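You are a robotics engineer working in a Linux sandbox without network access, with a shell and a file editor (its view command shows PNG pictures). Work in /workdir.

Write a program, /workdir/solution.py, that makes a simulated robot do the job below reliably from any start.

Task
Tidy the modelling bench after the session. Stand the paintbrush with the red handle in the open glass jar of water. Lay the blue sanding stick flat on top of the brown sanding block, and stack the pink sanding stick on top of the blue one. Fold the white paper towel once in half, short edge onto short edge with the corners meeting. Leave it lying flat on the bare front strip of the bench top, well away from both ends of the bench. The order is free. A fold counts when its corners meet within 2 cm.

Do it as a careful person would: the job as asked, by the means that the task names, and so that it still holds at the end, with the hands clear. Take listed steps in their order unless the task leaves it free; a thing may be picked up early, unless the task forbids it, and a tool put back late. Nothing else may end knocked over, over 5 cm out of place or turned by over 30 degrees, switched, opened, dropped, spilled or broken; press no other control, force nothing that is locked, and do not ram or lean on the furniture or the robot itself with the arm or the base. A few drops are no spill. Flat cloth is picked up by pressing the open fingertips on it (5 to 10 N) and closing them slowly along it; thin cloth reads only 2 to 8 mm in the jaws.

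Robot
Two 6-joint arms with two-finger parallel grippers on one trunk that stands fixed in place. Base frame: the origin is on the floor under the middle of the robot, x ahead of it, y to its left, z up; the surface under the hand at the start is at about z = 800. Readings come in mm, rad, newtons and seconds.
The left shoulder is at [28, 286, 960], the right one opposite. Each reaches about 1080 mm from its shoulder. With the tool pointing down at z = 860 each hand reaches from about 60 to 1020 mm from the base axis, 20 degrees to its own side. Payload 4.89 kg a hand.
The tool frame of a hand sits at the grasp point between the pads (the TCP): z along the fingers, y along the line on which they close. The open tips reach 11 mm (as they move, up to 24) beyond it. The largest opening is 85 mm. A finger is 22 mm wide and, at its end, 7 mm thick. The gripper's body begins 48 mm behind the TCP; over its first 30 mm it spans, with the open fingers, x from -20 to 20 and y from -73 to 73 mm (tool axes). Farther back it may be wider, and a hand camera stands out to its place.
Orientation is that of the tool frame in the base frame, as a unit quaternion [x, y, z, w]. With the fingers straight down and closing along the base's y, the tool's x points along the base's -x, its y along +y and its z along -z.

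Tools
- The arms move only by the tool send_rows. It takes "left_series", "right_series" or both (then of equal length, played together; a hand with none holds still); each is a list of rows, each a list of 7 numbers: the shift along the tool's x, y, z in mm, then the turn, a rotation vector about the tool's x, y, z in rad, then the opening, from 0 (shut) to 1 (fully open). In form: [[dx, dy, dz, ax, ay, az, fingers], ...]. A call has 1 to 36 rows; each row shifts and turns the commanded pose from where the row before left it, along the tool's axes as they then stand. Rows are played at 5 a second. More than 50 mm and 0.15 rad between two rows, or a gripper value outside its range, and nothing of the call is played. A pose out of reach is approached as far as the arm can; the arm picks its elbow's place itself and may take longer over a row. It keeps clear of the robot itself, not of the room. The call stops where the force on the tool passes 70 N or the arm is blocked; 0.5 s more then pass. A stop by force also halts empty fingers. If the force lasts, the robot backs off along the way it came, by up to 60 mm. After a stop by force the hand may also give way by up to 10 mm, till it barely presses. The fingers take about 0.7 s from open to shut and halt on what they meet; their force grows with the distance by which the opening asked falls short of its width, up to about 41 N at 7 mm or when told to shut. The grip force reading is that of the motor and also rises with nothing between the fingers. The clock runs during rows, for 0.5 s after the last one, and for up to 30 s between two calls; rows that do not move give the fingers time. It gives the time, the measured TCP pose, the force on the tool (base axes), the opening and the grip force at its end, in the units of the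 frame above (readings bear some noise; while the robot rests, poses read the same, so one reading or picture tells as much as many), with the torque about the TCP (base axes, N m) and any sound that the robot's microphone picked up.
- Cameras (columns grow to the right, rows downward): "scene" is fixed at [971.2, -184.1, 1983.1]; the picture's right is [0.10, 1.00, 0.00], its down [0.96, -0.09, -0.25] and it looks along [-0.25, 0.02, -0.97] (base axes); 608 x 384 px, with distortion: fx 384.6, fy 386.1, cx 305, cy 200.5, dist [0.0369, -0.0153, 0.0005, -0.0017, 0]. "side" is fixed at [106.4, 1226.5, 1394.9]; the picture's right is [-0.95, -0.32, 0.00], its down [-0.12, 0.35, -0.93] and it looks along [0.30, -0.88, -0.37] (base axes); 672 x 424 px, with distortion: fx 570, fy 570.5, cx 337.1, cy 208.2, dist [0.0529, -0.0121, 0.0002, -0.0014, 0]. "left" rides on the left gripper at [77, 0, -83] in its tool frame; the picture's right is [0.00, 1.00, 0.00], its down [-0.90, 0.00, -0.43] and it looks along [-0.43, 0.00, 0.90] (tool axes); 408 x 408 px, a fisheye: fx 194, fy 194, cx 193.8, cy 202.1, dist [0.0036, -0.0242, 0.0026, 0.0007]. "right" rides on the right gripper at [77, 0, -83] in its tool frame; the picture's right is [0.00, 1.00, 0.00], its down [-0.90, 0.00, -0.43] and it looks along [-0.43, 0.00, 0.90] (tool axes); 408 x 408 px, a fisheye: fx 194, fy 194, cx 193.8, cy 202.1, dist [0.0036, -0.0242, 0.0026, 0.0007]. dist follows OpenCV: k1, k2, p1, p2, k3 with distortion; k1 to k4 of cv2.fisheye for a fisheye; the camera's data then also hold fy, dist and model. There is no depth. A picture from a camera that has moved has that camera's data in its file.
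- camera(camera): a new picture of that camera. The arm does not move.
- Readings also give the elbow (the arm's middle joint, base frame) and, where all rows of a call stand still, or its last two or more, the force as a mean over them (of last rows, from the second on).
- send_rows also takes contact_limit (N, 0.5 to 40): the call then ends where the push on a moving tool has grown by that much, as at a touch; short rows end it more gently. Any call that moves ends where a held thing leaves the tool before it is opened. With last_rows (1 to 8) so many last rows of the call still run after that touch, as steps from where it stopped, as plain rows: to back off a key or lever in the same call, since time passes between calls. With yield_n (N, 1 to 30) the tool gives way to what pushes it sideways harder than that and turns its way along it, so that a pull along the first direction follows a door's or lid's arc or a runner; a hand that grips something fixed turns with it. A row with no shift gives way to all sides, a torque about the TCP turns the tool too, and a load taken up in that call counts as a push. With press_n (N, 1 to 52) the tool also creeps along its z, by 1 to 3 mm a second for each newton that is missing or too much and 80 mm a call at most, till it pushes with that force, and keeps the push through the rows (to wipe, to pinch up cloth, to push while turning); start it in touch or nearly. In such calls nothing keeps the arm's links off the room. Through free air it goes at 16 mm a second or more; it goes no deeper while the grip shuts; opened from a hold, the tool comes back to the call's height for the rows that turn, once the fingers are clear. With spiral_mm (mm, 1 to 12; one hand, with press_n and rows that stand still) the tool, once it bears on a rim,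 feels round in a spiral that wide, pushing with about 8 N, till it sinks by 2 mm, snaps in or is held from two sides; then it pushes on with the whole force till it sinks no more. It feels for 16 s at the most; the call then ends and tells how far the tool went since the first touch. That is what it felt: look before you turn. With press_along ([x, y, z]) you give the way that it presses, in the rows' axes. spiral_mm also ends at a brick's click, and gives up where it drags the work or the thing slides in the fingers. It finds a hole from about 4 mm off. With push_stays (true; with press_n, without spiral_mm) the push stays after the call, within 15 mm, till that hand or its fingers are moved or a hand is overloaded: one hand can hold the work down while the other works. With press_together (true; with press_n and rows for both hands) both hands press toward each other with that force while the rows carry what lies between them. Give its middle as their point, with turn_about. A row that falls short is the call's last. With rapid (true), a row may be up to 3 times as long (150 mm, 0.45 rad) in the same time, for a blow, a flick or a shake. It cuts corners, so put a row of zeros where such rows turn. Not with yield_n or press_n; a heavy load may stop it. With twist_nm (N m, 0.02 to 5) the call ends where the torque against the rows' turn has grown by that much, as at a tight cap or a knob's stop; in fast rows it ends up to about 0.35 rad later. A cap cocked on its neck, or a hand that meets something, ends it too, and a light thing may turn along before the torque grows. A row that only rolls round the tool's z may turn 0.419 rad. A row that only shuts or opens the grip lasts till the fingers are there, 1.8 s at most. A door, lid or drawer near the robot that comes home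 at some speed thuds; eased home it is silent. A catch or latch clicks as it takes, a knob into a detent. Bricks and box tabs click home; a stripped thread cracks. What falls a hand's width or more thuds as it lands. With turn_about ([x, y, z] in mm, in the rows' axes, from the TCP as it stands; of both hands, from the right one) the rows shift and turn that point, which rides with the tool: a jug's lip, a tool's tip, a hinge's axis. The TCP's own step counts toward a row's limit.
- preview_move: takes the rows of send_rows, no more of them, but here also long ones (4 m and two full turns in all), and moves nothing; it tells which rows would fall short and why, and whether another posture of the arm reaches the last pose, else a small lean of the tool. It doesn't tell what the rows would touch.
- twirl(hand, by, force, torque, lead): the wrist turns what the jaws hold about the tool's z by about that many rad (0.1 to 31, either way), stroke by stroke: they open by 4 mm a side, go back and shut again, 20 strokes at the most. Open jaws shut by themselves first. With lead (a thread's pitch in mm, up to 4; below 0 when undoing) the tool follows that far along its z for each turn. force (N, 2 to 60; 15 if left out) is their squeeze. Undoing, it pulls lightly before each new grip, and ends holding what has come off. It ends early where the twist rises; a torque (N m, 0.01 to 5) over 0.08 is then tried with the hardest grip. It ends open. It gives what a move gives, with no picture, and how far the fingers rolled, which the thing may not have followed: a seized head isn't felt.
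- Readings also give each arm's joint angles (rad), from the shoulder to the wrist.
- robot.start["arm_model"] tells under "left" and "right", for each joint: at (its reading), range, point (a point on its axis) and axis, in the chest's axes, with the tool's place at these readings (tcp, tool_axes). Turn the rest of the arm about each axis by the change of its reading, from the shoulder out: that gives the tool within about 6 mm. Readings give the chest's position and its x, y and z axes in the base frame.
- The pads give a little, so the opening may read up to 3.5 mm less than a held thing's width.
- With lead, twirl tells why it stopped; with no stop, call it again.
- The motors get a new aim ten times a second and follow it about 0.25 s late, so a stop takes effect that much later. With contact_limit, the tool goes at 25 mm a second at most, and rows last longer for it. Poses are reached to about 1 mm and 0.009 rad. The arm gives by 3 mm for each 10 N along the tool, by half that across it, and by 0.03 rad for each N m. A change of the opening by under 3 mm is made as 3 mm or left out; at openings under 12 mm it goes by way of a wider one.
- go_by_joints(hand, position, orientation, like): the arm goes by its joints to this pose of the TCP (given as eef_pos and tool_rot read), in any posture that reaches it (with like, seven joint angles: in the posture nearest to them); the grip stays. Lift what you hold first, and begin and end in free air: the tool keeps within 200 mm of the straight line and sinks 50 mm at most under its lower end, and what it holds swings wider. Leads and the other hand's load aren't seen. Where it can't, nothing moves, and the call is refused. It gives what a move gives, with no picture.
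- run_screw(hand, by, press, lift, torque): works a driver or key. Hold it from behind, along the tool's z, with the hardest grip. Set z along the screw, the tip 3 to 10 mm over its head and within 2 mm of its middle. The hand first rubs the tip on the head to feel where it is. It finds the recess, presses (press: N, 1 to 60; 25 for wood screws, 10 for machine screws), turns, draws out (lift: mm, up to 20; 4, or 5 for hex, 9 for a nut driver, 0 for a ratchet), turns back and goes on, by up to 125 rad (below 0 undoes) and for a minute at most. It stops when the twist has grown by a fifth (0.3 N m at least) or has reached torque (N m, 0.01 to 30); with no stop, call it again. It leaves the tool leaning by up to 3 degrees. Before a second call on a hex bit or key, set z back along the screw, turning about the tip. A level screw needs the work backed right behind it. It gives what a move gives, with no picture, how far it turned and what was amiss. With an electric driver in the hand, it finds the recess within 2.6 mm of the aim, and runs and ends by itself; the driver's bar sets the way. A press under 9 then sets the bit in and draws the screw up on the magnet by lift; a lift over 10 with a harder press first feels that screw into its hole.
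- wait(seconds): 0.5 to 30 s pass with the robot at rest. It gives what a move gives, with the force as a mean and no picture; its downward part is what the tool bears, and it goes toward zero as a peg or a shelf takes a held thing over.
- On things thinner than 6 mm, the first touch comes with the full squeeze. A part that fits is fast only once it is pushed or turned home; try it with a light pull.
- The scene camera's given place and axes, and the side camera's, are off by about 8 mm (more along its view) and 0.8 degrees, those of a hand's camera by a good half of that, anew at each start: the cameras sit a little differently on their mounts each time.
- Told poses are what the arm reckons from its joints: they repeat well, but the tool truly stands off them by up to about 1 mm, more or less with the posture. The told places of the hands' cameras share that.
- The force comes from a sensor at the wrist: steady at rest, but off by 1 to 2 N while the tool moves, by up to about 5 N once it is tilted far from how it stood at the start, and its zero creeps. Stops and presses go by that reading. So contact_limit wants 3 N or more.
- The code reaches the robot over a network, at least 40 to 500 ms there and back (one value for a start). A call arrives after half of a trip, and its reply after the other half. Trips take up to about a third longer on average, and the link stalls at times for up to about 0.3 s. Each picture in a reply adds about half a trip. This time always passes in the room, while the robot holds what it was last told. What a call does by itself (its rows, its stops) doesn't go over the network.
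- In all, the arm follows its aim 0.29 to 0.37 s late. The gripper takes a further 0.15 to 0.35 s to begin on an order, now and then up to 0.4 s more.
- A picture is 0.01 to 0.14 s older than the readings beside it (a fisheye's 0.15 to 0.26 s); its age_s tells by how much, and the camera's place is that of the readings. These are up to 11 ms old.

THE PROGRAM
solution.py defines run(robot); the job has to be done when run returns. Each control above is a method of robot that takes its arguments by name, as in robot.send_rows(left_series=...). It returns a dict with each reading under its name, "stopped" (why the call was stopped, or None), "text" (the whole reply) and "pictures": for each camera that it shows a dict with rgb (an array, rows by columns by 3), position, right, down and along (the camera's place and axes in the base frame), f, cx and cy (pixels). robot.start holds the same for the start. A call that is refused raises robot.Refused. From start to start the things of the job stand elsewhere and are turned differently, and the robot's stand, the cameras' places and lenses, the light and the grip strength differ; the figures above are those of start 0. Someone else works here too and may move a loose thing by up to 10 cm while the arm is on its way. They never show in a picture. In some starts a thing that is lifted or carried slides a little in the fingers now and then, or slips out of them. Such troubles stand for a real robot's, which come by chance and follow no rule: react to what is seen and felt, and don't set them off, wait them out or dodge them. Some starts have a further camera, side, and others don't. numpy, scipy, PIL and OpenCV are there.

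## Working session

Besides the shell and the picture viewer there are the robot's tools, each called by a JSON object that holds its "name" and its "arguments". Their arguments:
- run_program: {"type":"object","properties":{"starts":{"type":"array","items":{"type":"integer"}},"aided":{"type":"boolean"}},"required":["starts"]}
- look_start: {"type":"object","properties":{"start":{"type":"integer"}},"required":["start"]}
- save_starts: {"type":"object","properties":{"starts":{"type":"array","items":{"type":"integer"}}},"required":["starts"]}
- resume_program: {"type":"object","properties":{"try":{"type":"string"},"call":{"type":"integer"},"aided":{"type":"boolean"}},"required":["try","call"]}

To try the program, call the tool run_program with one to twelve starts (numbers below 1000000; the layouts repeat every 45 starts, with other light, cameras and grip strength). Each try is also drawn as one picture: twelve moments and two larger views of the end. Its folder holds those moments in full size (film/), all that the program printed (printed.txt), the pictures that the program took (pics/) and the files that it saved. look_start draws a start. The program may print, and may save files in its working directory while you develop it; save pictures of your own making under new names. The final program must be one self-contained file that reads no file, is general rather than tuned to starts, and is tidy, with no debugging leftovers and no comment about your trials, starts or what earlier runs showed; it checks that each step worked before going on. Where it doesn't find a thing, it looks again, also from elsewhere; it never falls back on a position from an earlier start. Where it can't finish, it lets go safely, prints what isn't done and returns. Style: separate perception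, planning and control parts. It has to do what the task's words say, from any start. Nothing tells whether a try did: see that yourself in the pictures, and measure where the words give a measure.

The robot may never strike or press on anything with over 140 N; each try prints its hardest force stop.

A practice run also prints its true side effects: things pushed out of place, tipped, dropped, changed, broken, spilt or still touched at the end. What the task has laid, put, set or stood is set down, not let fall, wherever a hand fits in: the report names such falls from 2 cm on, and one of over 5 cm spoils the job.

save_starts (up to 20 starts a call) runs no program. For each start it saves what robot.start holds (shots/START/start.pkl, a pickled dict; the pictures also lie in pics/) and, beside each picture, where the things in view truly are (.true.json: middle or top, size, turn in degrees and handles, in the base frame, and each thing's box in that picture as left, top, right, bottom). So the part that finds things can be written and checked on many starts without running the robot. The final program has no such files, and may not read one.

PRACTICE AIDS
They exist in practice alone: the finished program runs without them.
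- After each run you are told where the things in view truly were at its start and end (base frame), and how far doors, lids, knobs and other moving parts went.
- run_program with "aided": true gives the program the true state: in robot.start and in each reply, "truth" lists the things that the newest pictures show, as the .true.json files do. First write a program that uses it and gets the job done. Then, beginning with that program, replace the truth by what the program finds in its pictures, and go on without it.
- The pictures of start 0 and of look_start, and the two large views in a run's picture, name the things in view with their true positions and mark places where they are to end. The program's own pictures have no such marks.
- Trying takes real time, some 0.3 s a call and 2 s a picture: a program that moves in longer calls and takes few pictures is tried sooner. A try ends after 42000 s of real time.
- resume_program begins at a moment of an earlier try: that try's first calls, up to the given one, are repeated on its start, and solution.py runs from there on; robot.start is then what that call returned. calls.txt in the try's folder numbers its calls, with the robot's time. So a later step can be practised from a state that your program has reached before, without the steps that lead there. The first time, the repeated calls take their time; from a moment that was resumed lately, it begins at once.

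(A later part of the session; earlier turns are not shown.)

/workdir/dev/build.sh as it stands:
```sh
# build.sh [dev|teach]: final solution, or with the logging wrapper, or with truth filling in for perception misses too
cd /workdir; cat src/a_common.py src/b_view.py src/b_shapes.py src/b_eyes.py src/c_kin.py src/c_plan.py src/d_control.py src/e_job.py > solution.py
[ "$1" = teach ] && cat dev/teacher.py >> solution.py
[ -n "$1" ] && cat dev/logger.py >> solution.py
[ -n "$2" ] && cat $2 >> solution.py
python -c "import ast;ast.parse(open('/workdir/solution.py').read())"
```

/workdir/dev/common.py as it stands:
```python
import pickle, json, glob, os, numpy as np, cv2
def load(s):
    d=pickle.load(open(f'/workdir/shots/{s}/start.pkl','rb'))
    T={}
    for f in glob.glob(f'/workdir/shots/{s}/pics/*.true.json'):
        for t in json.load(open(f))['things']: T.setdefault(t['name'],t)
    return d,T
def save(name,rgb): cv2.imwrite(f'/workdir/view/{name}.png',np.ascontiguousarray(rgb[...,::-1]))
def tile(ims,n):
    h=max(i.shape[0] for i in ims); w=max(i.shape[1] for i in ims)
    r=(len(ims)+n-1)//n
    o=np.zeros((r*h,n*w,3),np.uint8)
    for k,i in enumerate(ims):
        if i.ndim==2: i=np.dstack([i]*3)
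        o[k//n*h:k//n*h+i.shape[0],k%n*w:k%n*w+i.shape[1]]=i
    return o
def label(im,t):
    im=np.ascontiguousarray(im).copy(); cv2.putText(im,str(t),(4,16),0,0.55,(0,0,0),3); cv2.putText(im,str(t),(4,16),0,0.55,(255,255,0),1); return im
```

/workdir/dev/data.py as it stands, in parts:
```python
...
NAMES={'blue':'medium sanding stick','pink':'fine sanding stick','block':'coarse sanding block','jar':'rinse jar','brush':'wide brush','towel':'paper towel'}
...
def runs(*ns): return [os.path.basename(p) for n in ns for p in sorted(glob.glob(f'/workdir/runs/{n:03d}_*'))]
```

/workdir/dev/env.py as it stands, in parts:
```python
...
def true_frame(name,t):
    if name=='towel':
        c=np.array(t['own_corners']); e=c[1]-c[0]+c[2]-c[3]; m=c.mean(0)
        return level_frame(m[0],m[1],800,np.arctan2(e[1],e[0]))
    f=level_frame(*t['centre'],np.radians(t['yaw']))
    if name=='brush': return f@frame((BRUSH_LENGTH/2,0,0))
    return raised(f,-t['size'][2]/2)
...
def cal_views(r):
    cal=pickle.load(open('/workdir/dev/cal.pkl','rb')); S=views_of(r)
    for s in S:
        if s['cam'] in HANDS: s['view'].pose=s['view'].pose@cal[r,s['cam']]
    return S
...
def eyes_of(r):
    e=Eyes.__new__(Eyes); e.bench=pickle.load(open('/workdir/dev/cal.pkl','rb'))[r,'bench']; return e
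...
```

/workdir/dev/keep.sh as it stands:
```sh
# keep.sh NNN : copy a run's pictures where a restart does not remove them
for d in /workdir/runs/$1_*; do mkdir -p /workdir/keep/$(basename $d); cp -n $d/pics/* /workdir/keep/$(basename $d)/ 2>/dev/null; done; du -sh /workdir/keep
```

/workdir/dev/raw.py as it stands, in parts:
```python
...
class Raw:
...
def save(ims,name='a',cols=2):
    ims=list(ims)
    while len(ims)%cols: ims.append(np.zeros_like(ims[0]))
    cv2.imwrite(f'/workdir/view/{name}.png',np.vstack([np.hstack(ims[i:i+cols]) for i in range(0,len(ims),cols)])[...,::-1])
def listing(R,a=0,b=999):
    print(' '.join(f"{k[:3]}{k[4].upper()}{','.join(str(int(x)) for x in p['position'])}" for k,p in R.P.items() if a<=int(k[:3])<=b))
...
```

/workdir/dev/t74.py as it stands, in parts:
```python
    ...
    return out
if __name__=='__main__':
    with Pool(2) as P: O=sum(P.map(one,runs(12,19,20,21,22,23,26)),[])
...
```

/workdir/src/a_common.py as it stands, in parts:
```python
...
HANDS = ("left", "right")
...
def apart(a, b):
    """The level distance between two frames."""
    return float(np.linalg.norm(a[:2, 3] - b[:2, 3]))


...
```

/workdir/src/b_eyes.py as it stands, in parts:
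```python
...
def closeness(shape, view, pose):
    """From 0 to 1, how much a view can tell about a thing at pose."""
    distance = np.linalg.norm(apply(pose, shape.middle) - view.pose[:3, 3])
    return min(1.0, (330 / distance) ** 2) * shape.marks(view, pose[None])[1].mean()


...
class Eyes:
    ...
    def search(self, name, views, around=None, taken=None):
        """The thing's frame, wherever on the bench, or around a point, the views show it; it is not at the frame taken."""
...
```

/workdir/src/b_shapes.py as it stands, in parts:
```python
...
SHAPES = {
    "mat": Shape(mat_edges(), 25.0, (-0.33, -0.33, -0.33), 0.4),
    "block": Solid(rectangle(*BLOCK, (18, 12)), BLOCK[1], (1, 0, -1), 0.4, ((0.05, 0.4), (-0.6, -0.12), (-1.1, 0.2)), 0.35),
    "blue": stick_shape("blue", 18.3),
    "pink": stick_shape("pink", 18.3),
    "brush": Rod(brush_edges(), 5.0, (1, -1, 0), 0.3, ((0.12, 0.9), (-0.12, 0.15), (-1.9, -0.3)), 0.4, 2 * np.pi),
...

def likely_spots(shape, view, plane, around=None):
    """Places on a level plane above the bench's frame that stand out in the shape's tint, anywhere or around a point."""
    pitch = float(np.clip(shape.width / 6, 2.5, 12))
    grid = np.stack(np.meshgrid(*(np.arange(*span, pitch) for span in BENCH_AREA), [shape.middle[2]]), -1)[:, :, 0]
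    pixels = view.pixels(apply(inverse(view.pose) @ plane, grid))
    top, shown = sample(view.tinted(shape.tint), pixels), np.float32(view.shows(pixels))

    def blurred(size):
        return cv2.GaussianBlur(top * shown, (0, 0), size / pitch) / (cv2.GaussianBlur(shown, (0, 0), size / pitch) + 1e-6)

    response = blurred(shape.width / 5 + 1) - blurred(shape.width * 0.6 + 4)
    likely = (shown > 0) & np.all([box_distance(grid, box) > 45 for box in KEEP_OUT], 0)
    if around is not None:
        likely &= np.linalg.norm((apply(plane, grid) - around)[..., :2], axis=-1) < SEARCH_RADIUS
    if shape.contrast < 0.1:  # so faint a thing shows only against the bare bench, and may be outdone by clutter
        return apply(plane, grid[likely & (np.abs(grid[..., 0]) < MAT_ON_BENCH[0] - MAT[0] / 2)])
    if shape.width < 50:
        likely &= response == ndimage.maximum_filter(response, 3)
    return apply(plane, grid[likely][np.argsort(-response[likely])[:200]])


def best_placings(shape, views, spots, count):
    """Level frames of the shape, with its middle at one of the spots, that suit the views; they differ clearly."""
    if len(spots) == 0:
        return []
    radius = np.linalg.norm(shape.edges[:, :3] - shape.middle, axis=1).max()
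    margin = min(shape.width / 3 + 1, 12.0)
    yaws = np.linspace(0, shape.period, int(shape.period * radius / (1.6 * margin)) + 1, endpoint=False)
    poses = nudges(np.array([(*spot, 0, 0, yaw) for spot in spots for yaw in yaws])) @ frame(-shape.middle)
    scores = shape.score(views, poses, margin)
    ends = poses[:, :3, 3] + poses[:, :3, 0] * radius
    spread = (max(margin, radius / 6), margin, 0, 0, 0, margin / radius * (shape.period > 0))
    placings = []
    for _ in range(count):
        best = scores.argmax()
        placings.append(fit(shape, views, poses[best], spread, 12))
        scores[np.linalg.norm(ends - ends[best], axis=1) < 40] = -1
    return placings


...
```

```bash
cd /workdir/dev; cat > t77.py <<'E'
# block search with the blue stick on it, single views: old and dilated response
import env
from env import *
from multiprocessing import Pool
src=open('/workdir/src/b_shapes.py').read(); a=src.index('def likely_spots'); b=src.index('def best_placings')
old=env.likely_spots
body_=src[a:b].replace("        likely &= response == ndimage.maximum_filter(response, 3)\n","        likely &= response == ndimage.maximum_filter(response, 3)\n    else:\n        response = ndimage.maximum_filter(response, 3)\n")
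exec(body_,env.__dict__); new=env.likely_spots
def one(r):
    S=cal_views(r); e=eyes_of(r); out=[]; cnt={}
    for s in S:
        if s['cam'] not in HANDS or NAMES['block'] not in s['fresh']: continue
        v=s['view']; t=s['fresh'][NAMES['block']]; F=true_frame('block',t)
        if v.opening<50 or t['tilt']>2 or closeness(SHAPES['block'],v,F)<0.6: continue
        z=lambda n: s['truth'].get(NAMES[n],{'centre':[0,0,0]})['centre'][2]
        kind='stack' if abs(z('pink')-844)<2 else 'blue' if abs(z('blue')-836)<2 else 'bare'
        cnt[kind]=cnt.get(kind,0)+1
        if cnt[kind]>3: continue
        row=[]
        for f in (old,new):
            env.likely_spots=f; p=e.search('block',[v],F[:3,3]+(15,-10,0))
            row.append(0 if p is None else 1 if apart(p,F)<6 else -1)
        out.append((kind,*row))
    return out
if __name__=='__main__':
    from collections import Counter
    with Pool(2) as P: O=sum(P.map(one,runs(12,19,20,21,22,23,26)),[])
    for k,n in sorted(Counter(O).items()): print(k,n)
E
time python t77.py
```

```text
('bare', 1, 1) 108
('blue', 0, 0) 3
('blue', 0, 1) 20
('blue', 1, 1) 29
('stack', 0, 0) 7
('stack', 1, 1) 101
real	1m0.496s
user	1m47.989s
sys	0m1.957s
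```

```bash
cd /workdir; python - <<'E'
p='src/b_shapes.py'; s=open(p).read()
old='''    if shape.width < 50:
        likely &= response == ndimage.maximum_filter(response, 3)
'''
new='''    best_nearby = ndimage.maximum_filter(response, 3)
    if shape.width < 50:
        likely &= response == best_nearby
    else:  # a stick may lie across its middle
        response = best_nearby
'''
assert s.count(old)==1; open(p,'w').write(s.replace(old,new))
E
sh dev/build.sh; python -m pyflakes solution.py 2>&1 | head; cp solution.py versions/v4.py
cd dev; timeout 500 python fake.py 33 38 43 2>&1 | tail -5 | cut -c1-200
```

```text
python3.13: No module named pyflakes
33 1.9s sim 177s pics 40 blL piR brR The bench is tidy.
38 2.1s sim 229s pics 45 blR piL piR brR The bench is tidy.
43 2.3s sim 206s pics 45 blL blR piR brR The bench is tidy.
```

{"name": "run_program", "arguments": {"starts": [3093,3094,3095,3096,3097,3098,3099,3100,3101,3102,3103,3123]}}

```text
start 3093: the program ran to its end; ended at 275 s after 113 calls; force stops 0; side effects: none; picture: runs/028_start3093/film.png
truly, at the start (base frame, mm): wide brush middle [321.0, -373.0, 804.0], turned -93.0 degrees; rinse jar middle [517.0, -266.0, 837.0], turned 75.0 degrees; medium sanding stick middle [454.0, 448.0, 804.0], turned -71.0 degrees; coarse sanding block middle [755.0, -193.0, 817.0], turned 168.0 degrees; fine sanding stick middle [343.0, 90.0, 804.0], turned -84.0 degrees; paper towel middle [470.0, -50.0, 801.0], its own corners [[336.0, -136.0, 803.0], [614.0, -119.0, 804.0], [605.0, 36.0, 800.0], [326.0, 19.0, 803.0]], 100% lying open; bench front top [445.0, -100.0, 800.0], turned -90.0 degrees; display base middle [680.0, -375.0, 810.0], turned -90.0 degrees; round brush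 middle [701.0, -494.0, 804.0], turned 4.0 degrees; booth fan switch middle [704.0, -586.0, 831.0], turned to -13.0 degrees (shut -13.0, open 13.0); fine brush middle [710.0, -527.0, 804.0], turned 7.0 degrees; booth light switch middle [704.0, -614.0, 831.0], turned to -13.0 degrees (shut -13.0, open 13.0); twin booster model middle [703.0, -3.0, 818.0], turned -126.0 degrees
truly, at the end (base frame, mm): wide brush middle [542.0, -268.0, 883.0], turned 177.0 degrees; rinse jar middle [517.0, -266.0, 837.0], turned 75.0 degrees; medium sanding stick middle [755.0, -193.0, 836.0], turned -12.0 degrees; coarse sanding block middle [755.0, -193.0, 817.0], turned 169.0 degrees; fine sanding stick middle [755.0, -193.0, 844.0], turned -12.0 degrees; paper towel middle [467.0, -51.0, 802.0], its own corners [[406.0, -132.0, 804.0], [403.0, -129.0, 800.0], [401.0, 26.0, 800.0], [400.0, 23.0, 804.0]], 47% lying open; bench front top [445.0, -100.0, 800.0], turned -90.0 degrees; paint shaker plug middle [450.0, 753.0, 880.0], turned 0.0 degrees; reflector lamp plug middle [565.0, 753.0, 880.0], turned 0.0 degrees; paint shaker cord middle [566.0, 654.0, 807.0]; stirring stick middle [615.0, 420.0, 801.0], turned -87.0 degrees; shaker switch middle [698.0, 516.0, 832.0], turned to -13.0 degrees (shut -13.0, open 13.0); reflector lamp cord middle [608.0, 710.0, 809.0]; coarse sanding stick middle [675.0, 470.0, 804.0], turned -93.0 degrees; round brush middle [701.0, -494.0, 804.0], turned 4.0 degrees; fine brush middle [710.0, -527.0, 804.0], turned 7.0 degrees
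truly, parts that move: booth fan switch turns from -13 (shut) to 13 (open) degrees: -13 at the start, -13 to -13 on the way, -13 at the end; booth light switch turns from -13 (shut) to 13 (open) degrees: -13 at the start, -13 to -13 on the way, -13 at the end; black clamp handle turns from 0 (shut) to 40 (open) degrees: -0 at the start, -0 to -0 on the way, -0 at the end; shaker switch turns from -13 (shut) to 13 (open) degrees: -13 at the start, -13 to -13 on the way, -13 at the end
The bench is tidy.

start 3094: the program ran to its end; ended at 273 s after 130 calls; force stops 0; side effects: none; picture: runs/028_start3094/film.png
truly, at the start (base frame, mm): wide brush middle [469.0, -388.0, 804.0], turned 156.0 degrees; rinse jar middle [593.0, -197.0, 837.0], turned -20.0 degrees; medium sanding stick middle [596.0, 252.0, 804.0], turned 93.0 degrees; coarse sanding block middle [807.0, -191.0, 817.0], turned -164.0 degrees; fine sanding stick middle [509.0, 436.0, 804.0], turned -57.0 degrees; paper towel middle [570.0, 0.0, 801.0], its own corners [[436.0, -86.0, 803.0], [714.0, -69.0, 804.0], [705.0, 86.0, 800.0], [426.0, 69.0, 803.0]], 100% lying open; bench front top [545.0, -50.0, 800.0], turned -90.0 degrees; display base middle [780.0, -325.0, 810.0], turned -90.0 degrees; round brush middle [801.0, -444.0, 804.0], turned 4.0 degrees; fine brush middle [810.0, -477.0, 804.0], turned 7.0 degrees; booth fan switch middle [804.0, -536.0, 831.0], turned to -13.0 degrees (shut -13.0, open 13.0); twin booster model middle [803.0, 46.0, 818.0], turned -126.0 degrees; booth light switch middle [804.0, -564.0, 831.0], turned to -13.0 degrees (shut -13.0, open 13.0); unpainted model wing middle [750.0, 375.0, 802.0], turned -95.0 degrees; black clamp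 handle middle [825.0, 305.0, 807.0], turned to -0.0 degrees (shut 0.0, open 40.0)
truly, at the end (base frame, mm): wide brush middle [616.0, -186.0, 883.0], turned -156.0 degrees; rinse jar middle [593.0, -197.0, 837.0], turned -20.0 degrees; medium sanding stick middle [806.0, -191.0, 836.0], turned -164.0 degrees; coarse sanding block middle [808.0, -191.0, 817.0], turned -164.0 degrees; fine sanding stick middle [807.0, -192.0, 844.0], turned 16.0 degrees; paper towel middle [568.0, 0.0, 802.0], its own corners [[504.0, -79.0, 804.0], [506.0, -79.0, 800.0], [502.0, 76.0, 800.0], [500.0, 75.0, 804.0]], 47% lying open; bench front top [545.0, -50.0, 800.0], turned -90.0 degrees; paint shaker plug middle [550.0, 803.0, 880.0], turned 0.0 degrees; vice screw bar middle [395.0, -840.0, 846.0], turned to 0.0 degrees (shut 0.0, open 200.0); vice jaw middle [482.0, -840.0, 850.0], slid to 0.0 (shut 0.0, open 80.0); paint shaker cord middle [666.0, 704.0, 807.0]; stirring stick middle [715.0, 470.0, 801.0], turned -87.0 degrees; reflector lamp plug middle [665.0, 803.0, 880.0], turned 0.0 degrees
truly, parts that move: booth fan switch turns from -13 (shut) to 13 (open) degrees: -13 at the start, -13 to -13 on the way, -13 at the end; booth light switch turns from -13 (shut) to 13 (open) degrees: -13 at the start, -13 to -13 on the way, -13 at the end; black clamp handle turns from 0 (shut) to 40 (open) degrees: -0 at the start, -0 to -0 on the way, -0 at the end; vice jaw slides from 0 (shut) to 80 (open) mm: 0 at the start, 0 to 0 on the way, 0 at the end; shaker switch turns from -13 (shut) to 13 (open) degrees: -13 at the start, -13 to -13 on the way, -13 at the end; vice screw bar turns from 0 (shut) to 200 (open) degrees: 0 at the start, 0 to 0 on the way, 0 at the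 end
The bench is tidy.

start 3095: the program ran to its end; ended at 416 s after 201 calls; force stops 0; side effects: none; picture: runs/028_start3095/film.png
truly, at the start (base frame, mm): wide brush middle [581.0, -504.0, 804.0], turned 160.0 degrees; rinse jar middle [671.0, -294.0, 837.0], turned -19.0 degrees; medium sanding stick middle [456.0, 196.0, 804.0], turned 164.0 degrees; coarse sanding block middle [851.0, -154.0, 817.0], turned -180.0 degrees; fine sanding stick middle [499.0, 382.0, 804.0], turned -24.0 degrees; paper towel middle [570.0, 0.0, 801.0], its own corners [[436.0, -86.0, 803.0], [714.0, -69.0, 804.0], [705.0, 86.0, 800.0], [426.0, 69.0, 803.0]], 100% lying open; bench front top [545.0, -50.0, 800.0], turned -90.0 degrees; display base middle [780.0, -325.0, 810.0], turned -90.0 degrees; twin booster model middle [803.0, 47.0, 818.0], turned -126.0 degrees; round brush middle [801.0, -444.0, 804.0], turned 4.0 degrees; booth fan switch middle [804.0, -536.0, 831.0], turned to -13.0 degrees (shut -13.0, open 13.0); fine brush middle [810.0, -477.0, 804.0], turned 7.0 degrees; booth light switch middle [804.0, -564.0, 831.0], turned to -13.0 degrees (shut -13.0, open 13.0); curled sandpaper middle [860.0, 23.0, 804.0], its own corners [[860.0, 52.0, 802.0], [834.0, 12.0, 802.0], [861.0, -5.0, 802.0], [887.0, 35.0, 802.0]], 100% lying open; black clamp handle middle [825.0, 305.0, 807.0], turned to -0.0 degrees (shut 0.0, open 40.0); cutting mat middle [872.0, 1.0, 801.0], turned -90.0 degrees
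truly, at the end (base frame, mm): wide brush middle [695.0, -311.0, 883.0], turned -171.0 degrees; rinse jar middle [670.0, -316.0, 837.0], turned -18.0 degrees; medium sanding stick middle [851.0, -153.0, 836.0], turned 0.0 degrees; coarse sanding block middle [852.0, -153.0, 817.0], turned -180.0 degrees; fine sanding stick middle [851.0, -153.0, 844.0], turned 0.0 degrees; paper towel middle [569.0, -1.0, 802.0], its own corners [[506.0, -82.0, 804.0], [503.0, -76.0, 800.0], [507.0, 79.0, 800.0], [501.0, 73.0, 804.0]], 48% lying open; bench front top [545.0, -50.0, 800.0], turned -90.0 degrees; vice screw bar middle [395.0, -840.0, 846.0], turned to 0.0 degrees (shut 0.0, open 200.0); vice jaw middle [482.0, -840.0, 850.0], slid to 0.0 (shut 0.0, open 80.0); stirring stick middle [715.0, 470.0, 801.0], turned -87.0 degrees
truly, parts that move: booth fan switch turns from -13 (shut) to 13 (open) degrees: -13 at the start, -13 to -13 on the way, -13 at the end; booth light switch turns from -13 (shut) to 13 (open) degrees: -13 at the start, -13 to -13 on the way, -13 at the end; black clamp handle turns from 0 (shut) to 40 (open) degrees: -0 at the start, -0 to -0 on the way, -0 at the end; vice screw bar turns from 0 (shut) to 200 (open) degrees: 0 at the start, 0 to 0 on the way, 0 at the end; vice jaw slides from 0 (shut) to 80 (open) mm: 0 at the start, 0 to 0 on the way, 0 at the end; turntable plate turns from 0 (shut) to 360 (open) degrees: 0 at the start, 0 to 0 on the way, 0 at the end
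Setback: the jar is not where it was
The bench is tidy.

start 3096: the program ran to its end; ended at 268 s after 111 calls; force stops 0; side effects: none; picture: runs/028_start3096/film.png
truly, at the start (base frame, mm): wide brush middle [611.0, -269.0, 804.0], turned -153.0 degrees; rinse jar middle [614.0, -488.0, 837.0], turned 48.0 degrees; medium sanding stick middle [498.0, 251.0, 804.0], turned 155.0 degrees; coarse sanding block middle [940.0, -224.0, 817.0], turned 137.0 degrees; fine sanding stick middle [490.0, 338.0, 804.0], turned 20.0 degrees; paper towel middle [570.0, -50.0, 801.0], its own corners [[436.0, -136.0, 803.0], [714.0, -119.0, 804.0], [705.0, 36.0, 800.0], [426.0, 19.0, 803.0]], 100% lying open; bench front top [545.0, -100.0, 800.0], turned -90.0 degrees
truly, at the end (base frame, mm): wide brush middle [639.0, -489.0, 883.0], turned 176.0 degrees; rinse jar middle [614.0, -488.0, 837.0], turned 48.0 degrees; medium sanding stick middle [940.0, -223.0, 836.0], turned 137.0 degrees; coarse sanding block middle [940.0, -224.0, 817.0], turned 137.0 degrees; fine sanding stick middle [940.0, -222.0, 844.0], turned -43.0 degrees; paper towel middle [565.0, -52.0, 801.0], its own corners [[503.0, -132.0, 804.0], [501.0, -130.0, 800.0], [498.0, 25.0, 800.0], [497.0, 23.0, 804.0]], 47% lying open; bench front top [545.0, -100.0, 800.0], turned -90.0 degrees; paint shaker plug middle [550.0, 753.0, 880.0], turned 0.0 degrees; reflector lamp plug middle [665.0, 753.0, 880.0], turned 0.0 degrees; paint shaker cord middle [666.0, 654.0, 807.0]; stirring stick middle [715.0, 420.0, 801.0], turned -87.0 degrees; vice screw bar middle [395.0, -890.0, 846.0], turned to 0.0 degrees (shut 0.0, open 200.0); vice jaw middle [482.0, -890.0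, 850.0], slid to 0.0 (shut 0.0, open 80.0); reflector lamp cord middle [708.0, 709.0, 809.0]
truly, parts that move: black clamp handle turns from 0 (shut) to 40 (open) degrees: -0 at the start, -0 to -0 on the way, -0 at the end; booth fan switch turns from -13 (shut) to 13 (open) degrees: -13 at the start, -13 to -13 on the way, -13 at the end; booth light switch turns from -13 (shut) to 13 (open) degrees: -13 at the start, -13 to -13 on the way, -13 at the end; daylight lamp switch turns from -13 (shut) to 13 (open) degrees: 13 at the start, 13 to 13 on the way, 13 at the end; shaker switch turns from -13 (shut) to 13 (open) degrees: -13 at the start, -13 to -13 on the way, -13 at the end; vice screw bar turns from 0 (shut) to 200 (open) degrees: 0 at the start, 0 to 0 on the way, 0 at the end; vice jaw slides from 0 (shut) to 80 (open) mm: 0 at the start, 0 to 0 on the way, 0 at the end
The bench is tidy.

start 3097: the program ran to its end; ended at 315 s after 114 calls; force stops 0; side effects: none; picture: runs/028_start3097/film.png
truly, at the start (base frame, mm): wide brush middle [413.0, -458.0, 804.0], turned -145.0 degrees; rinse jar middle [535.0, -328.0, 837.0], turned -109.0 degrees; medium sanding stick middle [615.0, 431.0, 804.0], turned 95.0 degrees; coarse sanding block middle [762.0, -145.0, 817.0], turned -6.0 degrees; fine sanding stick middle [522.0, 447.0, 804.0], turned -149.0 degrees; paper towel middle [520.0, 0.0, 801.0], its own corners [[386.0, -86.0, 803.0], [664.0, -69.0, 804.0], [655.0, 86.0, 800.0], [376.0, 69.0, 803.0]], 100% lying open; bench front top [495.0, -50.0, 800.0], turned -90.0 degrees; display base middle [730.0, -325.0, 810.0], turned -90.0 degrees; twin booster model middle [753.0, 46.0, 818.0], turned -126.0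 degrees; round brush middle [751.0, -444.0, 804.0], turned 4.0 degrees; curled sandpaper middle [810.0, 23.0, 804.0], its own corners [[810.0, 52.0, 802.0], [784.0, 12.0, 802.0], [811.0, -6.0, 802.0], [837.0, 35.0, 802.0]], 100% lying open; black clamp handle middle [775.0, 305.0, 807.0], turned to -0.0 degrees (shut 0.0, open 40.0); unpainted model wing middle [700.0, 375.0, 802.0], turned -95.0 degrees; fine brush middle [760.0, -477.0, 804.0], turned 7.0 degrees
truly, at the end (base frame, mm): wide brush middle [560.0, -333.0, 883.0], turned 167.0 degrees; rinse jar middle [535.0, -328.0, 837.0], turned -109.0 degrees; medium sanding stick middle [762.0, -143.0, 836.0], turned -6.0 degrees; coarse sanding block middle [762.0, -145.0, 817.0], turned -6.0 degrees; fine sanding stick middle [763.0, -143.0, 844.0], turned -6.0 degrees; paper towel middle [529.0, 0.0, 802.0], its own corners [[461.0, -67.0, 804.0], [466.0, -84.0, 800.0], [458.0, 71.0, 800.0], [483.0, 85.0, 809.0]], 46% lying open; bench front top [495.0, -50.0, 800.0], turned -90.0 degrees; paint shaker plug middle [500.0, 803.0, 880.0], turned 0.0 degrees; stirring stick middle [665.0, 470.0, 801.0], turned -87.0 degrees; paint shaker cord middle [616.0, 704.0, 807.0]; vice jaw middle [432.0, -840.0, 850.0], slid to 0.0 (shut 0.0, open 80.0); vice screw bar middle [345.0, -840.0, 846.0], turned to 0.0 degrees (shut 0.0, open 200.0); reflector lamp plug middle [615.0, 803.0, 880.0], turned 0.0 degrees; coarse sanding stick middle [725.0, 520.0, 804.0], turned -93.0 degrees; unpainted model wing middle [700.0, 375.0, 802.0], turned -95.0 degrees; shaker switch middle [748.0, 566.0, 832.0], turned to -13.0 degrees (shut -13.0, open 13.0)
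truly, parts that move: black clamp handle turns from 0 (shut) to 40 (open) degrees: -0 at the start, -0 to -0 on the way, -0 at the end; booth fan switch turns from -13 (shut) to 13 (open) degrees: -13 at the start, -13 to -13 on the way, -13 at the end; booth light switch turns from -13 (shut) to 13 (open) degrees: -13 at the start, -13 to -13 on the way, -13 at the end; vice jaw slides from 0 (shut) to 80 (open) mm: 0 at the start, 0 to 0 on the way, 0 at the end; vice screw bar turns from 0 (shut) to 200 (open) degrees: 0 at the start, 0 to 0 on the way, 0 at the end; shaker switch turns from -13 (shut) to 13 (open) degrees: -13 at the start, -13 to -13 on the way, -13 at the end
The bench is tidy.

start 3098: the program ran to its end; ended at 404 s after 158 calls; force stops 0; side effects: none; picture: runs/028_start3098/film.png
truly, at the start (base frame, mm): wide brush middle [583.0, -467.0, 804.0], turned -110.0 degrees; rinse jar middle [689.0, -409.0, 837.0], turned -87.0 degrees; medium sanding stick middle [702.0, 245.0, 804.0], turned 105.0 degrees; coarse sanding block middle [821.0, -239.0, 817.0], turned -10.0 degrees; fine sanding stick middle [553.0, 446.0, 804.0], turned -27.0 degrees; paper towel middle [620.0, -50.0, 801.0], its own corners [[486.0, -136.0, 803.0], [764.0, -119.0, 804.0], [755.0, 36.0, 800.0], [476.0, 19.0, 803.0]], 100% lying open; bench front top [595.0, -100.0, 800.0], turned -90.0 degrees; display base middle [830.0, -375.0, 810.0], turned -90.0 degrees; round brush middle [851.0, -494.0, 804.0], turned 4.0 degrees; booth fan switch middle [854.0, -586.0, 831.0], turned to -13.0 degrees (shut -13.0, open 13.0); fine brush middle [860.0, -527.0, 804.0], turned 7.0 degrees
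truly, at the end (base frame, mm): wide brush middle [714.0, -408.0, 884.0], turned -179.0 degrees; rinse jar middle [689.0, -409.0, 837.0], turned -87.0 degrees; medium sanding stick middle [821.0, -238.0, 836.0], turned -10.0 degrees; coarse sanding block middle [821.0, -239.0, 817.0], turned -10.0 degrees; fine sanding stick middle [821.0, -237.0, 844.0], turned -10.0 degrees; paper towel middle [607.0, -1.0, 801.0], its own corners [[541.0, -77.0, 804.0], [542.0, -79.0, 800.0], [542.0, 76.0, 800.0], [544.0, 78.0, 804.0]], 47% lying open; bench front top [595.0, -100.0, 800.0], turned -90.0 degrees; paint shaker plug middle [600.0, 753.0, 880.0], turned 0.0 degrees; paint shaker cord middle [716.0, 654.0, 807.0]; vice screw bar middle [445.0, -890.0, 846.0], turned to 0.0 degrees (shut 0.0, open 200.0)
truly, parts that move: booth fan switch turns from -13 (shut) to 13 (open) degrees: -13 at the start, -13 to -13 on the way, -13 at the end; black clamp handle turns from 0 (shut) to 40 (open) degrees: -0 at the start, -0 to -0 on the way, -0 at the end; booth light switch turns from -13 (shut) to 13 (open) degrees: -13 at the start, -13 to -13 on the way, -13 at the end; vice jaw slides from 0 (shut) to 80 (open) mm: 0 at the start, 0 to 0 on the way, 0 at the end; vice screw bar turns from 0 (shut) to 200 (open) degrees: 0 at the start, 0 to 0 on the way, 0 at the end; shaker switch turns from -13 (shut) to 13 (open) degrees: -13 at the start, -13 to -13 on the way, -13 at the end; shaker jar holder turns from -50 (shut) to 50 (open) degrees: 0 at the start, 0 to 0 on the way, 0 at the end
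The bench is tidy.

start 3099: the program ran to its end; ended at 396 s after 183 calls; force stops 0; side effects: none; picture: runs/028_start3099/film.png
truly, at the start (base frame, mm): wide brush middle [435.0, -584.0, 804.0], turned 61.0 degrees; rinse jar middle [578.0, -400.0, 837.0], turned 112.0 degrees; medium sanding stick middle [485.0, 429.0, 804.0], turned -170.0 degrees; coarse sanding block middle [872.0, -245.0, 817.0], turned 5.0 degrees; fine sanding stick middle [485.0, 181.0, 804.0], turned -115.0 degrees; paper towel middle [570.0, -50.0, 801.0], its own corners [[436.0, -136.0, 803.0], [714.0, -119.0, 804.0], [705.0, 36.0, 800.0], [426.0, 19.0, 803.0]], 100% lying open; bench front top [545.0, -100.0, 800.0], turned -90.0 degrees
truly, at the end (base frame, mm): wide brush middle [603.0, -397.0, 883.0], turned -177.0 degrees; rinse jar middle [578.0, -400.0, 837.0], turned 112.0 degrees; medium sanding stick middle [872.0, -245.0, 836.0], turned -174.0 degrees; coarse sanding block middle [872.0, -245.0, 817.0], turned 6.0 degrees; fine sanding stick middle [872.0, -246.0, 844.0], turned -175.0 degrees; paper towel middle [567.0, -52.0, 802.0], its own corners [[503.0, -130.0, 804.0], [504.0, -130.0, 800.0], [502.0, 25.0, 800.0], [501.0, 25.0, 804.0]], 47% lying open; bench front top [545.0, -100.0, 800.0], turned -90.0 degrees; paint shaker plug middle [550.0, 753.0, 880.0], turned 0.0 degrees; reflector lamp plug middle [665.0, 753.0, 880.0], turned 0.0 degrees; paint shaker cord middle [666.0, 654.0, 807.0]; stirring stick middle [715.0, 420.0, 801.0], turned -87.0 degrees; vice screw bar middle [395.0, -890.0, 846.0], turned to 0.0 degrees (shut 0.0, open 200.0); vice jaw middle [482.0, -890.0, 850.0], slid to 0.0 (shut 0.0, open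 80.0); reflector lamp cord middle [708.0, 709.0, 809.0]
truly, parts that move: black clamp handle turns from 0 (shut) to 40 (open) degrees: -0 at the start, -0 to -0 on the way, -0 at the end; booth fan switch turns from -13 (shut) to 13 (open) degrees: -13 at the start, -13 to -13 on the way, -13 at the end; booth light switch turns from -13 (shut) to 13 (open) degrees: -13 at the start, -13 to -13 on the way, -13 at the end; shaker switch turns from -13 (shut) to 13 (open) degrees: -13 at the start, -13 to -13 on the way, -13 at the end; vice screw bar turns from 0 (shut) to 200 (open) degrees: 0 at the start, 0 to 0 on the way, 0 at the end; vice jaw slides from 0 (shut) to 80 (open) mm: 0 at the start, 0 to 0 on the way, 0 at the end
Setback: the blue sanding stick is not safely in the fingers
Setback: the blue sanding stick is not safely in the fingers
Setback: the blue sanding stick is not safely in the fingers
The bench is tidy.

start 3100: the program ran to its end; ended at 268 s after 112 calls; force stops 0; side effects: none; picture: runs/028_start3100/film.png
truly, at the start (base frame, mm): wide brush middle [505.0, -353.0, 804.0], turned 107.0 degrees; rinse jar middle [595.0, -233.0, 837.0], turned -125.0 degrees; medium sanding stick middle [594.0, 362.0, 804.0], turned -51.0 degrees; coarse sanding block middle [794.0, -196.0, 817.0], turned 95.0 degrees; fine sanding stick middle [421.0, 339.0, 804.0], turned 165.0 degrees; paper towel middle [520.0, 0.0, 801.0], its own corners [[386.0, -86.0, 803.0], [664.0, -69.0, 804.0], [655.0, 86.0, 800.0], [376.0, 69.0, 803.0]], 100% lying open; bench front top [495.0, -50.0, 800.0], turned -90.0 degrees; twin booster model middle [753.0, 47.0, 818.0], turned -126.0 degrees; unpainted model wing middle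 [700.0, 375.0, 802.0], turned -95.0 degrees; display base middle [730.0, -325.0, 810.0], turned -90.0 degrees; black clamp handle middle [775.0, 305.0, 807.0], turned to -0.0 degrees (shut 0.0, open 40.0)
truly, at the end (base frame, mm): wide brush middle [618.0, -223.0, 883.0], turned -161.0 degrees; rinse jar middle [595.0, -233.0, 837.0], turned -125.0 degrees; medium sanding stick middle [793.0, -196.0, 836.0], turned -70.0 degrees; coarse sanding block middle [794.0, -196.0, 817.0], turned 95.0 degrees; fine sanding stick middle [793.0, -196.0, 844.0], turned 110.0 degrees; paper towel middle [515.0, -2.0, 801.0], its own corners [[454.0, -83.0, 804.0], [448.0, -78.0, 800.0], [448.0, 77.0, 800.0], [448.0, 72.0, 804.0]], 48% lying open; bench front top [495.0, -50.0, 800.0], turned -90.0 degrees; paint shaker plug middle [500.0, 803.0, 880.0], turned 0.0 degrees; stirring stick middle [665.0, 470.0, 801.0], turned -87.0 degrees; paint shaker cord middle [616.0, 704.0, 807.0]; vice jaw middle [432.0, -840.0, 850.0], slid to 0.0 (shut 0.0, open 80.0); vice screw bar middle [345.0, -840.0, 846.0], turned to 0.0 degrees (shut 0.0, open 200.0); reflector lamp plug middle [615.0, 803.0, 880.0], turned 0.0 degrees; coarse sanding stick middle [725.0, 520.0, 804.0], turned -93.0 degrees; unpainted model wing middle [700.0, 375.0, 802.0], turned -95.0 degrees; shaker switch middle [748.0, 566.0, 832.0], turned to -13.0 degrees (shut -13.0, open 13.0)
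truly, parts that move: black clamp handle turns from 0 (shut) to 40 (open) degrees: -0 at the start, -0 to -0 on the way, -0 at the end; booth fan switch turns from -13 (shut) to 13 (open) degrees: -13 at the start, -13 to -13 on the way, -13 at the end; booth light switch turns from -13 (shut) to 13 (open) degrees: -13 at the start, -13 to -13 on the way, -13 at the end; vice jaw slides from 0 (shut) to 80 (open) mm: 0 at the start, 0 to 0 on the way, 0 at the end; vice screw bar turns from 0 (shut) to 200 (open) degrees: 0 at the start, 0 to 0 on the way, 0 at the end; shaker switch turns from -13 (shut) to 13 (open) degrees: -13 at the start, -13 to -13 on the way, -13 at the end
The bench is tidy.

start 3101: the program ran to its end; ended at 304 s after 129 calls; force stops 0; side effects: none; picture: runs/028_start3101/film.png
truly, at the start (base frame, mm): wide brush middle [665.0, -425.0, 804.0], turned -140.0 degrees; rinse jar middle [509.0, -315.0, 837.0], turned -100.0 degrees; medium sanding stick middle [639.0, 434.0, 804.0], turned 90.0 degrees; coarse sanding block middle [988.0, -186.0, 817.0], turned -18.0 degrees; fine sanding stick middle [524.0, 385.0, 804.0], turned 22.0 degrees; paper towel middle [620.0, 0.0, 801.0], its own corners [[486.0, -86.0, 803.0], [764.0, -69.0, 804.0], [755.0, 86.0, 800.0], [476.0, 69.0, 803.0]], 100% lying open; bench front top [595.0, -50.0, 800.0], turned -90.0 degrees; display base middle [830.0, -325.0, 810.0], turned -90.0 degrees; round brush middle [851.0, -444.0, 804.0], turned 4.0 degrees
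truly, at the end (base frame, mm): wide brush middle [531.0, -327.0, 883.0], turned 147.0 degrees; rinse jar middle [509.0, -315.0, 837.0], turned -100.0 degrees; medium sanding stick middle [989.0, -186.0, 836.0], turned 162.0 degrees; coarse sanding block middle [988.0, -186.0, 817.0], turned -18.0 degrees; fine sanding stick middle [990.0, -186.0, 844.0], turned -18.0 degrees; paper towel middle [604.0, -1.0, 802.0], its own corners [[542.0, -82.0, 804.0], [540.0, -79.0, 800.0], [539.0, 76.0, 800.0], [535.0, 73.0, 804.0]], 47% lying open; bench front top [595.0, -50.0, 800.0], turned -90.0 degrees; paint shaker plug middle [600.0, 803.0, 880.0], turned 0.0 degrees; vice screw bar middle [445.0, -840.0, 846.0], turned to 0.0 degrees (shut 0.0, open 200.0); vice jaw middle [532.0, -840.0, 850.0], slid to 0.0 (shut 0.0, open 80.0)
truly, parts that move: black clamp handle turns from 0 (shut) to 40 (open) degrees: -0 at the start, -0 to -0 on the way, -0 at the end; booth fan switch turns from -13 (shut) to 13 (open) degrees: -13 at the start, -13 to -13 on the way, -13 at the end; booth light switch turns from -13 (shut) to 13 (open) degrees: -13 at the start, -13 to -13 on the way, -13 at the end; vice screw bar turns from 0 (shut) to 200 (open) degrees: 0 at the start, 0 to 0 on the way, 0 at the end; shaker switch turns from -13 (shut) to 13 (open) degrees: -13 at the start, -13 to -13 on the way, -13 at the end; vice jaw slides from 0 (shut) to 80 (open) mm: 0 at the start, 0 to 0 on the way, 0 at the end; daylight lamp switch turns from -13 (shut) to 13 (open) degrees: 13 at the start, 13 to 13 on the way, 13 at the end; turntable plate turns from 0 (shut) to 360 (open) degrees: 0 at the start, 0 to 0 on the way, 0 at the end
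The bench is tidy.

start 3102: the program ran to its end; ended at 277 s after 115 calls; force stops 0; side effects: none; picture: runs/028_start3102/film.png
truly, at the start (base frame, mm): wide brush middle [597.0, -575.0, 804.0], turned 175.0 degrees; rinse jar middle [642.0, -435.0, 837.0], turned 169.0 degrees; medium sanding stick middle [626.0, 317.0, 804.0], turned 2.0 degrees; coarse sanding block middle [823.0, -177.0, 817.0], turned 167.0 degrees; fine sanding stick middle [473.0, 178.0, 804.0], turned -99.0 degrees; paper towel middle [620.0, -50.0, 801.0], its own corners [[486.0, -136.0, 803.0], [764.0, -119.0, 804.0], [755.0, 36.0, 800.0], [476.0, 19.0, 803.0]], 100% lying open; bench front top [595.0, -100.0, 800.0], turned -90.0 degrees; display base middle [830.0, -375.0, 810.0], turned -90.0 degrees
truly, at the end (base frame, mm): wide brush middle [667.0, -436.0, 883.0], turned 179.0 degrees; rinse jar middle [642.0, -435.0, 837.0], turned 169.0 degrees; medium sanding stick middle [821.0, -177.0, 836.0], turned -14.0 degrees; coarse sanding block middle [823.0, -177.0, 817.0], turned 167.0 degrees; fine sanding stick middle [819.0, -178.0, 844.0], turned 166.0 degrees; paper towel middle [606.0, -1.0, 801.0], its own corners [[545.0, -79.0, 804.0], [542.0, -84.0, 800.0], [534.0, 71.0, 800.0], [543.0, 76.0, 804.0]], 50% lying open; bench front top [595.0, -100.0, 800.0], turned -90.0 degrees; paint shaker plug middle [600.0, 753.0, 880.0], turned 0.0 degrees; reflector lamp plug middle [715.0, 753.0, 880.0], turned 0.0 degrees; paint shaker cord middle [716.0, 654.0, 807.0]; vice screw bar middle [445.0, -890.0, 846.0], turned to 0.0 degrees (shut 0.0, open 200.0)
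truly, parts that move: black clamp handle turns from 0 (shut) to 40 (open) degrees: -0 at the start, -0 to -0 on the way, -0 at the end; booth fan switch turns from -13 (shut) to 13 (open) degrees: -13 at the start, -13 to -13 on the way, -13 at the end; booth light switch turns from -13 (shut) to 13 (open) degrees: -13 at the start, -13 to -13 on the way, -13 at the end; shaker switch turns from -13 (shut) to 13 (open) degrees: -13 at the start, -13 to -13 on the way, -13 at the end; vice jaw slides from 0 (shut) to 80 (open) mm: 0 at the start, 0 to 0 on the way, 0 at the end; vice screw bar turns from 0 (shut) to 200 (open) degrees: 0 at the start, 0 to 0 on the way, 0 at the end; turntable plate turns from 0 (shut) to 360 (open) degrees: 0 at the start, 0 to 0 on the way, 0 at the end
The bench is tidy.

start 3103: the program ran to its end; ended at 305 s after 130 calls; force stops 0; side effects: none; picture: runs/028_start3103/film.png
truly, at the start (base frame, mm): wide brush middle [488.0, -499.0, 804.0], turned 120.0 degrees; rinse jar middle [612.0, -393.0, 837.0], turned -133.0 degrees; medium sanding stick middle [665.0, 379.0, 804.0], turned -45.0 degrees; coarse sanding block middle [859.0, -151.0, 817.0], turned 170.0 degrees; fine sanding stick middle [516.0, 423.0, 804.0], turned 108.0 degrees; paper towel middle [620.0, 0.0, 801.0], its own corners [[486.0, -86.0, 803.0], [764.0, -69.0, 804.0], [755.0, 86.0, 800.0], [476.0, 69.0, 803.0]], 100% lying open; bench front top [595.0, -50.0, 800.0], turned -90.0 degrees
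truly, at the end (base frame, mm): wide brush middle [637.0, -392.0, 883.0], turned -176.0 degrees; rinse jar middle [612.0, -393.0, 837.0], turned -133.0 degrees; medium sanding stick middle [858.0, -151.0, 836.0], turned -10.0 degrees; coarse sanding block middle [859.0, -151.0, 817.0], turned 170.0 degrees; fine sanding stick middle [858.0, -151.0, 844.0], turned -10.0 degrees; paper towel middle [602.0, -3.0, 802.0], its own corners [[542.0, -83.0, 804.0], [540.0, -84.0, 800.0], [532.0, 71.0, 800.0], [536.0, 72.0, 804.0]], 47% lying open; bench front top [595.0, -50.0, 800.0], turned -90.0 degrees; paint shaker plug middle [600.0, 803.0, 880.0], turned 0.0 degrees; vice screw bar middle [445.0, -840.0, 846.0], turned to 0.0 degrees (shut 0.0, open 200.0); vice jaw middle [532.0, -840.0, 850.0], slid to 0.0 (shut 0.0, open 80.0)
truly, parts that move: black clamp handle turns from 0 (shut) to 40 (open) degrees: -0 at the start, -0 to -0 on the way, -0 at the end; booth fan switch turns from -13 (shut) to 13 (open) degrees: -13 at the start, -13 to -13 on the way, -13 at the end; booth light switch turns from -13 (shut) to 13 (open) degrees: -13 at the start, -13 to -13 on the way, -13 at the end; vice screw bar turns from 0 (shut) to 200 (open) degrees: 0 at the start, 0 to 0 on the way, 0 at the end; shaker switch turns from -13 (shut) to 13 (open) degrees: -13 at the start, -13 to -13 on the way, -13 at the end; vice jaw slides from 0 (shut) to 80 (open) mm: 0 at the start, 0 to 0 on the way, 0 at the end
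The bench is tidy.

start 3123: the program ran to its end; ended at 546 s after 212 calls; force stops 0; side effects: none; picture: runs/028_start3123/film.png
truly, at the start (base frame, mm): wide brush middle [652.0, -205.0, 804.0], turned 14.0 degrees; rinse jar middle [520.0, -421.0, 837.0], turned 49.0 degrees; medium sanding stick middle [514.0, 342.0, 804.0], turned -28.0 degrees; coarse sanding block middle [972.0, -189.0, 817.0], turned -160.0 degrees; fine sanding stick middle [490.0, 134.0, 804.0], turned -64.0 degrees; paper towel middle [620.0, -1.0, 801.0], its own corners [[486.0, -87.0, 803.0], [764.0, -69.0, 804.0], [754.0, 86.0, 800.0], [476.0, 67.0, 803.0]], 100% lying open; bench front top [595.0, -50.0, 800.0], turned -90.0 degrees; twin booster model middle [853.0, 46.0, 818.0], turned -126.0 degrees; display base middle [830.0, -325.0, 810.0], turned -90.0 degrees
truly, at the end (base frame, mm): wide brush middle [537.0, -440.0, 883.0], turned 135.0 degrees; rinse jar middle [520.0, -421.0, 837.0], turned 49.0 degrees; medium sanding stick middle [975.0, -190.0, 836.0], turned -161.0 degrees; coarse sanding block middle [972.0, -189.0, 817.0], turned -161.0 degrees; fine sanding stick middle [976.0, -191.0, 844.0], turned 19.0 degrees; paper towel middle [605.0, 2.0, 802.0], its own corners [[542.0, -77.0, 804.0], [536.0, -73.0, 800.0], [541.0, 82.0, 800.0], [540.0, 77.0, 804.0]], 49% lying open; bench front top [595.0, -50.0, 800.0], turned -90.0 degrees; paint shaker plug middle [600.0, 803.0, 880.0], turned 0.0 degrees; vice screw bar middle [445.0, -840.0, 846.0], turned to 0.0 degrees (shut 0.0, open 200.0); vice jaw middle [532.0, -840.0, 850.0], slid to 0.0 (shut 0.0, open 80.0)
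truly, parts that move: black clamp handle turns from 0 (shut) to 40 (open) degrees: -0 at the start, -0 to -0 on the way, -0 at the end; booth fan switch turns from -13 (shut) to 13 (open) degrees: -13 at the start, -13 to -13 on the way, -13 at the end; booth light switch turns from -13 (shut) to 13 (open) degrees: -13 at the start, -13 to -13 on the way, -13 at the end; vice screw bar turns from 0 (shut) to 200 (open) degrees: 0 at the start, 0 to 0 on the way, 0 at the end; shaker switch turns from -13 (shut) to 13 (open) degrees: -13 at the start, -13 to -13 on the way, -13 at the end; vice jaw slides from 0 (shut) to 80 (open) mm: 0 at the start, 0 to 0 on the way, 0 at the end; daylight lamp switch turns from -13 (shut) to 13 (open) degrees: 13 at the start, 13 to 13 on the way, 13 at the end
Setback: the right hand fell short
Setback: the fingers missed the red brush
The bench is tidy.
```

```bash
cd /workdir; sh dev/keep.sh 028
cd dev; cat > t78.py <<'E'
from raw import *
R=Raw('028_start3097'); listing(R,60,160)
E
python t78.py; sed -n 62,92p ../runs/028_start3097/calls.txt | tr '\n' ';'; ls ../runs/028_start3097/film
```

```text
1.1G	/workdir/keep
061L822,-148,985 067L822,-149,1030 071R725,-182,1075 074R749,-94,1076 077L507,139,1037 078R528,-136,1036 080L508,138,963 081R529,-138,962 098L520,138,1036 099R521,-138,1035 103R390,-474,1003 105R393,-471,969 112R392,-471,958 114R440,-307,1013 116R441,-309,988 127R397,-298,985 129R723,-180,1075 132R748,-95,1077 134R483,-37,1074 136R507,51,1076 139R497,-364,1136 141R521,-276,1135
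62 167.6 s camera;63 170.4 s send_rows;64 173.2 s send_rows;65 184.6 s send_rows;66 188.4 s send_rows;67 199.9 s send_rows;68 202.8 s send_rows;69 206.7 s send_rows;70 214.9 s send_rows;71 216.4 s send_rows;72 218.2 s send_rows;73 220.5 s send_rows;74 223.2 s send_rows;75 223.6 s camera;76 224.3 s camera;77 229.3 s send_rows;78 232.8 s send_rows;79 233.2 s camera;80 235.2 s send_rows;81 235.7 s camera;82 237.3 s send_rows;83 241.2 s send_rows;84 242.5 s send_rows;85 245.2 s send_rows;86 247.3 s send_rows;87 247.8 s camera;88 252.8 s send_rows;89 253.2 s camera;90 255.0 s send_rows;91 255.4 s camera;92 257.1 s send_rows;00_0s.png
01_20s.png
02_56s.png
03_74s.png
04_93s.png
05_116s.png
06_132s.png
07_163s.png
08_200s.png
09_242s.png
10_270s.png
11_315s.png
```

```bash
cd /workdir/dev; cat > t78.py <<'E'
from raw import *
R=Raw('028_start3097')
ims=[]
def crop(k):
    im=R.P[k]['rgb'].astype(np.float32)
    im=np.ascontiguousarray(np.uint8(im)); im=cv2.resize(im,(500,500),interpolation=cv2.INTER_CUBIC); cv2.putText(im,k,(2,16),0,.55,(255,255,0),1); return im
for k in ('080_left','081_right','098_left','099_right','134_right','136_right'): ims.append(crop(k))
save(ims,cols=3)
E
python t78.py; sed -n 56,76p ../runs/028_start3097/calls.txt | tr '\n' ';'; echo; sed -n 58,78p ../runs/028_start3096/calls.txt | tr '\n' ';'
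```

```text
56 154.6 s camera;57 162.6 s send_rows;58 163.1 s camera;59 163.8 s camera;60 166.4 s send_rows;61 166.9 s camera;62 167.6 s camera;63 170.4 s send_rows;64 173.2 s send_rows;65 184.6 s send_rows;66 188.4 s send_rows;67 199.9 s send_rows;68 202.8 s send_rows;69 206.7 s send_rows;70 214.9 s send_rows;71 216.4 s send_rows;72 218.2 s send_rows;73 220.5 s send_rows;74 223.2 s send_rows;75 223.6 s camera;76 224.3 s camera;
58 142.4 s camera;59 144.8 s send_rows;60 145.1 s camera;61 145.4 s camera;62 148.0 s send_rows;63 151.2 s send_rows;64 159.7 s send_rows;65 162.6 s send_rows;66 166.4 s send_rows;67 174.5 s send_rows;68 176.0 s send_rows;69 177.5 s send_rows;70 179.6 s send_rows;71 182.1 s send_rows;72 182.3 s camera;73 182.7 s camera;74 187.4 s send_rows;75 190.7 s send_rows;76 190.9 s camera;77 192.6 s send_rows;78 192.9 s camera;
```

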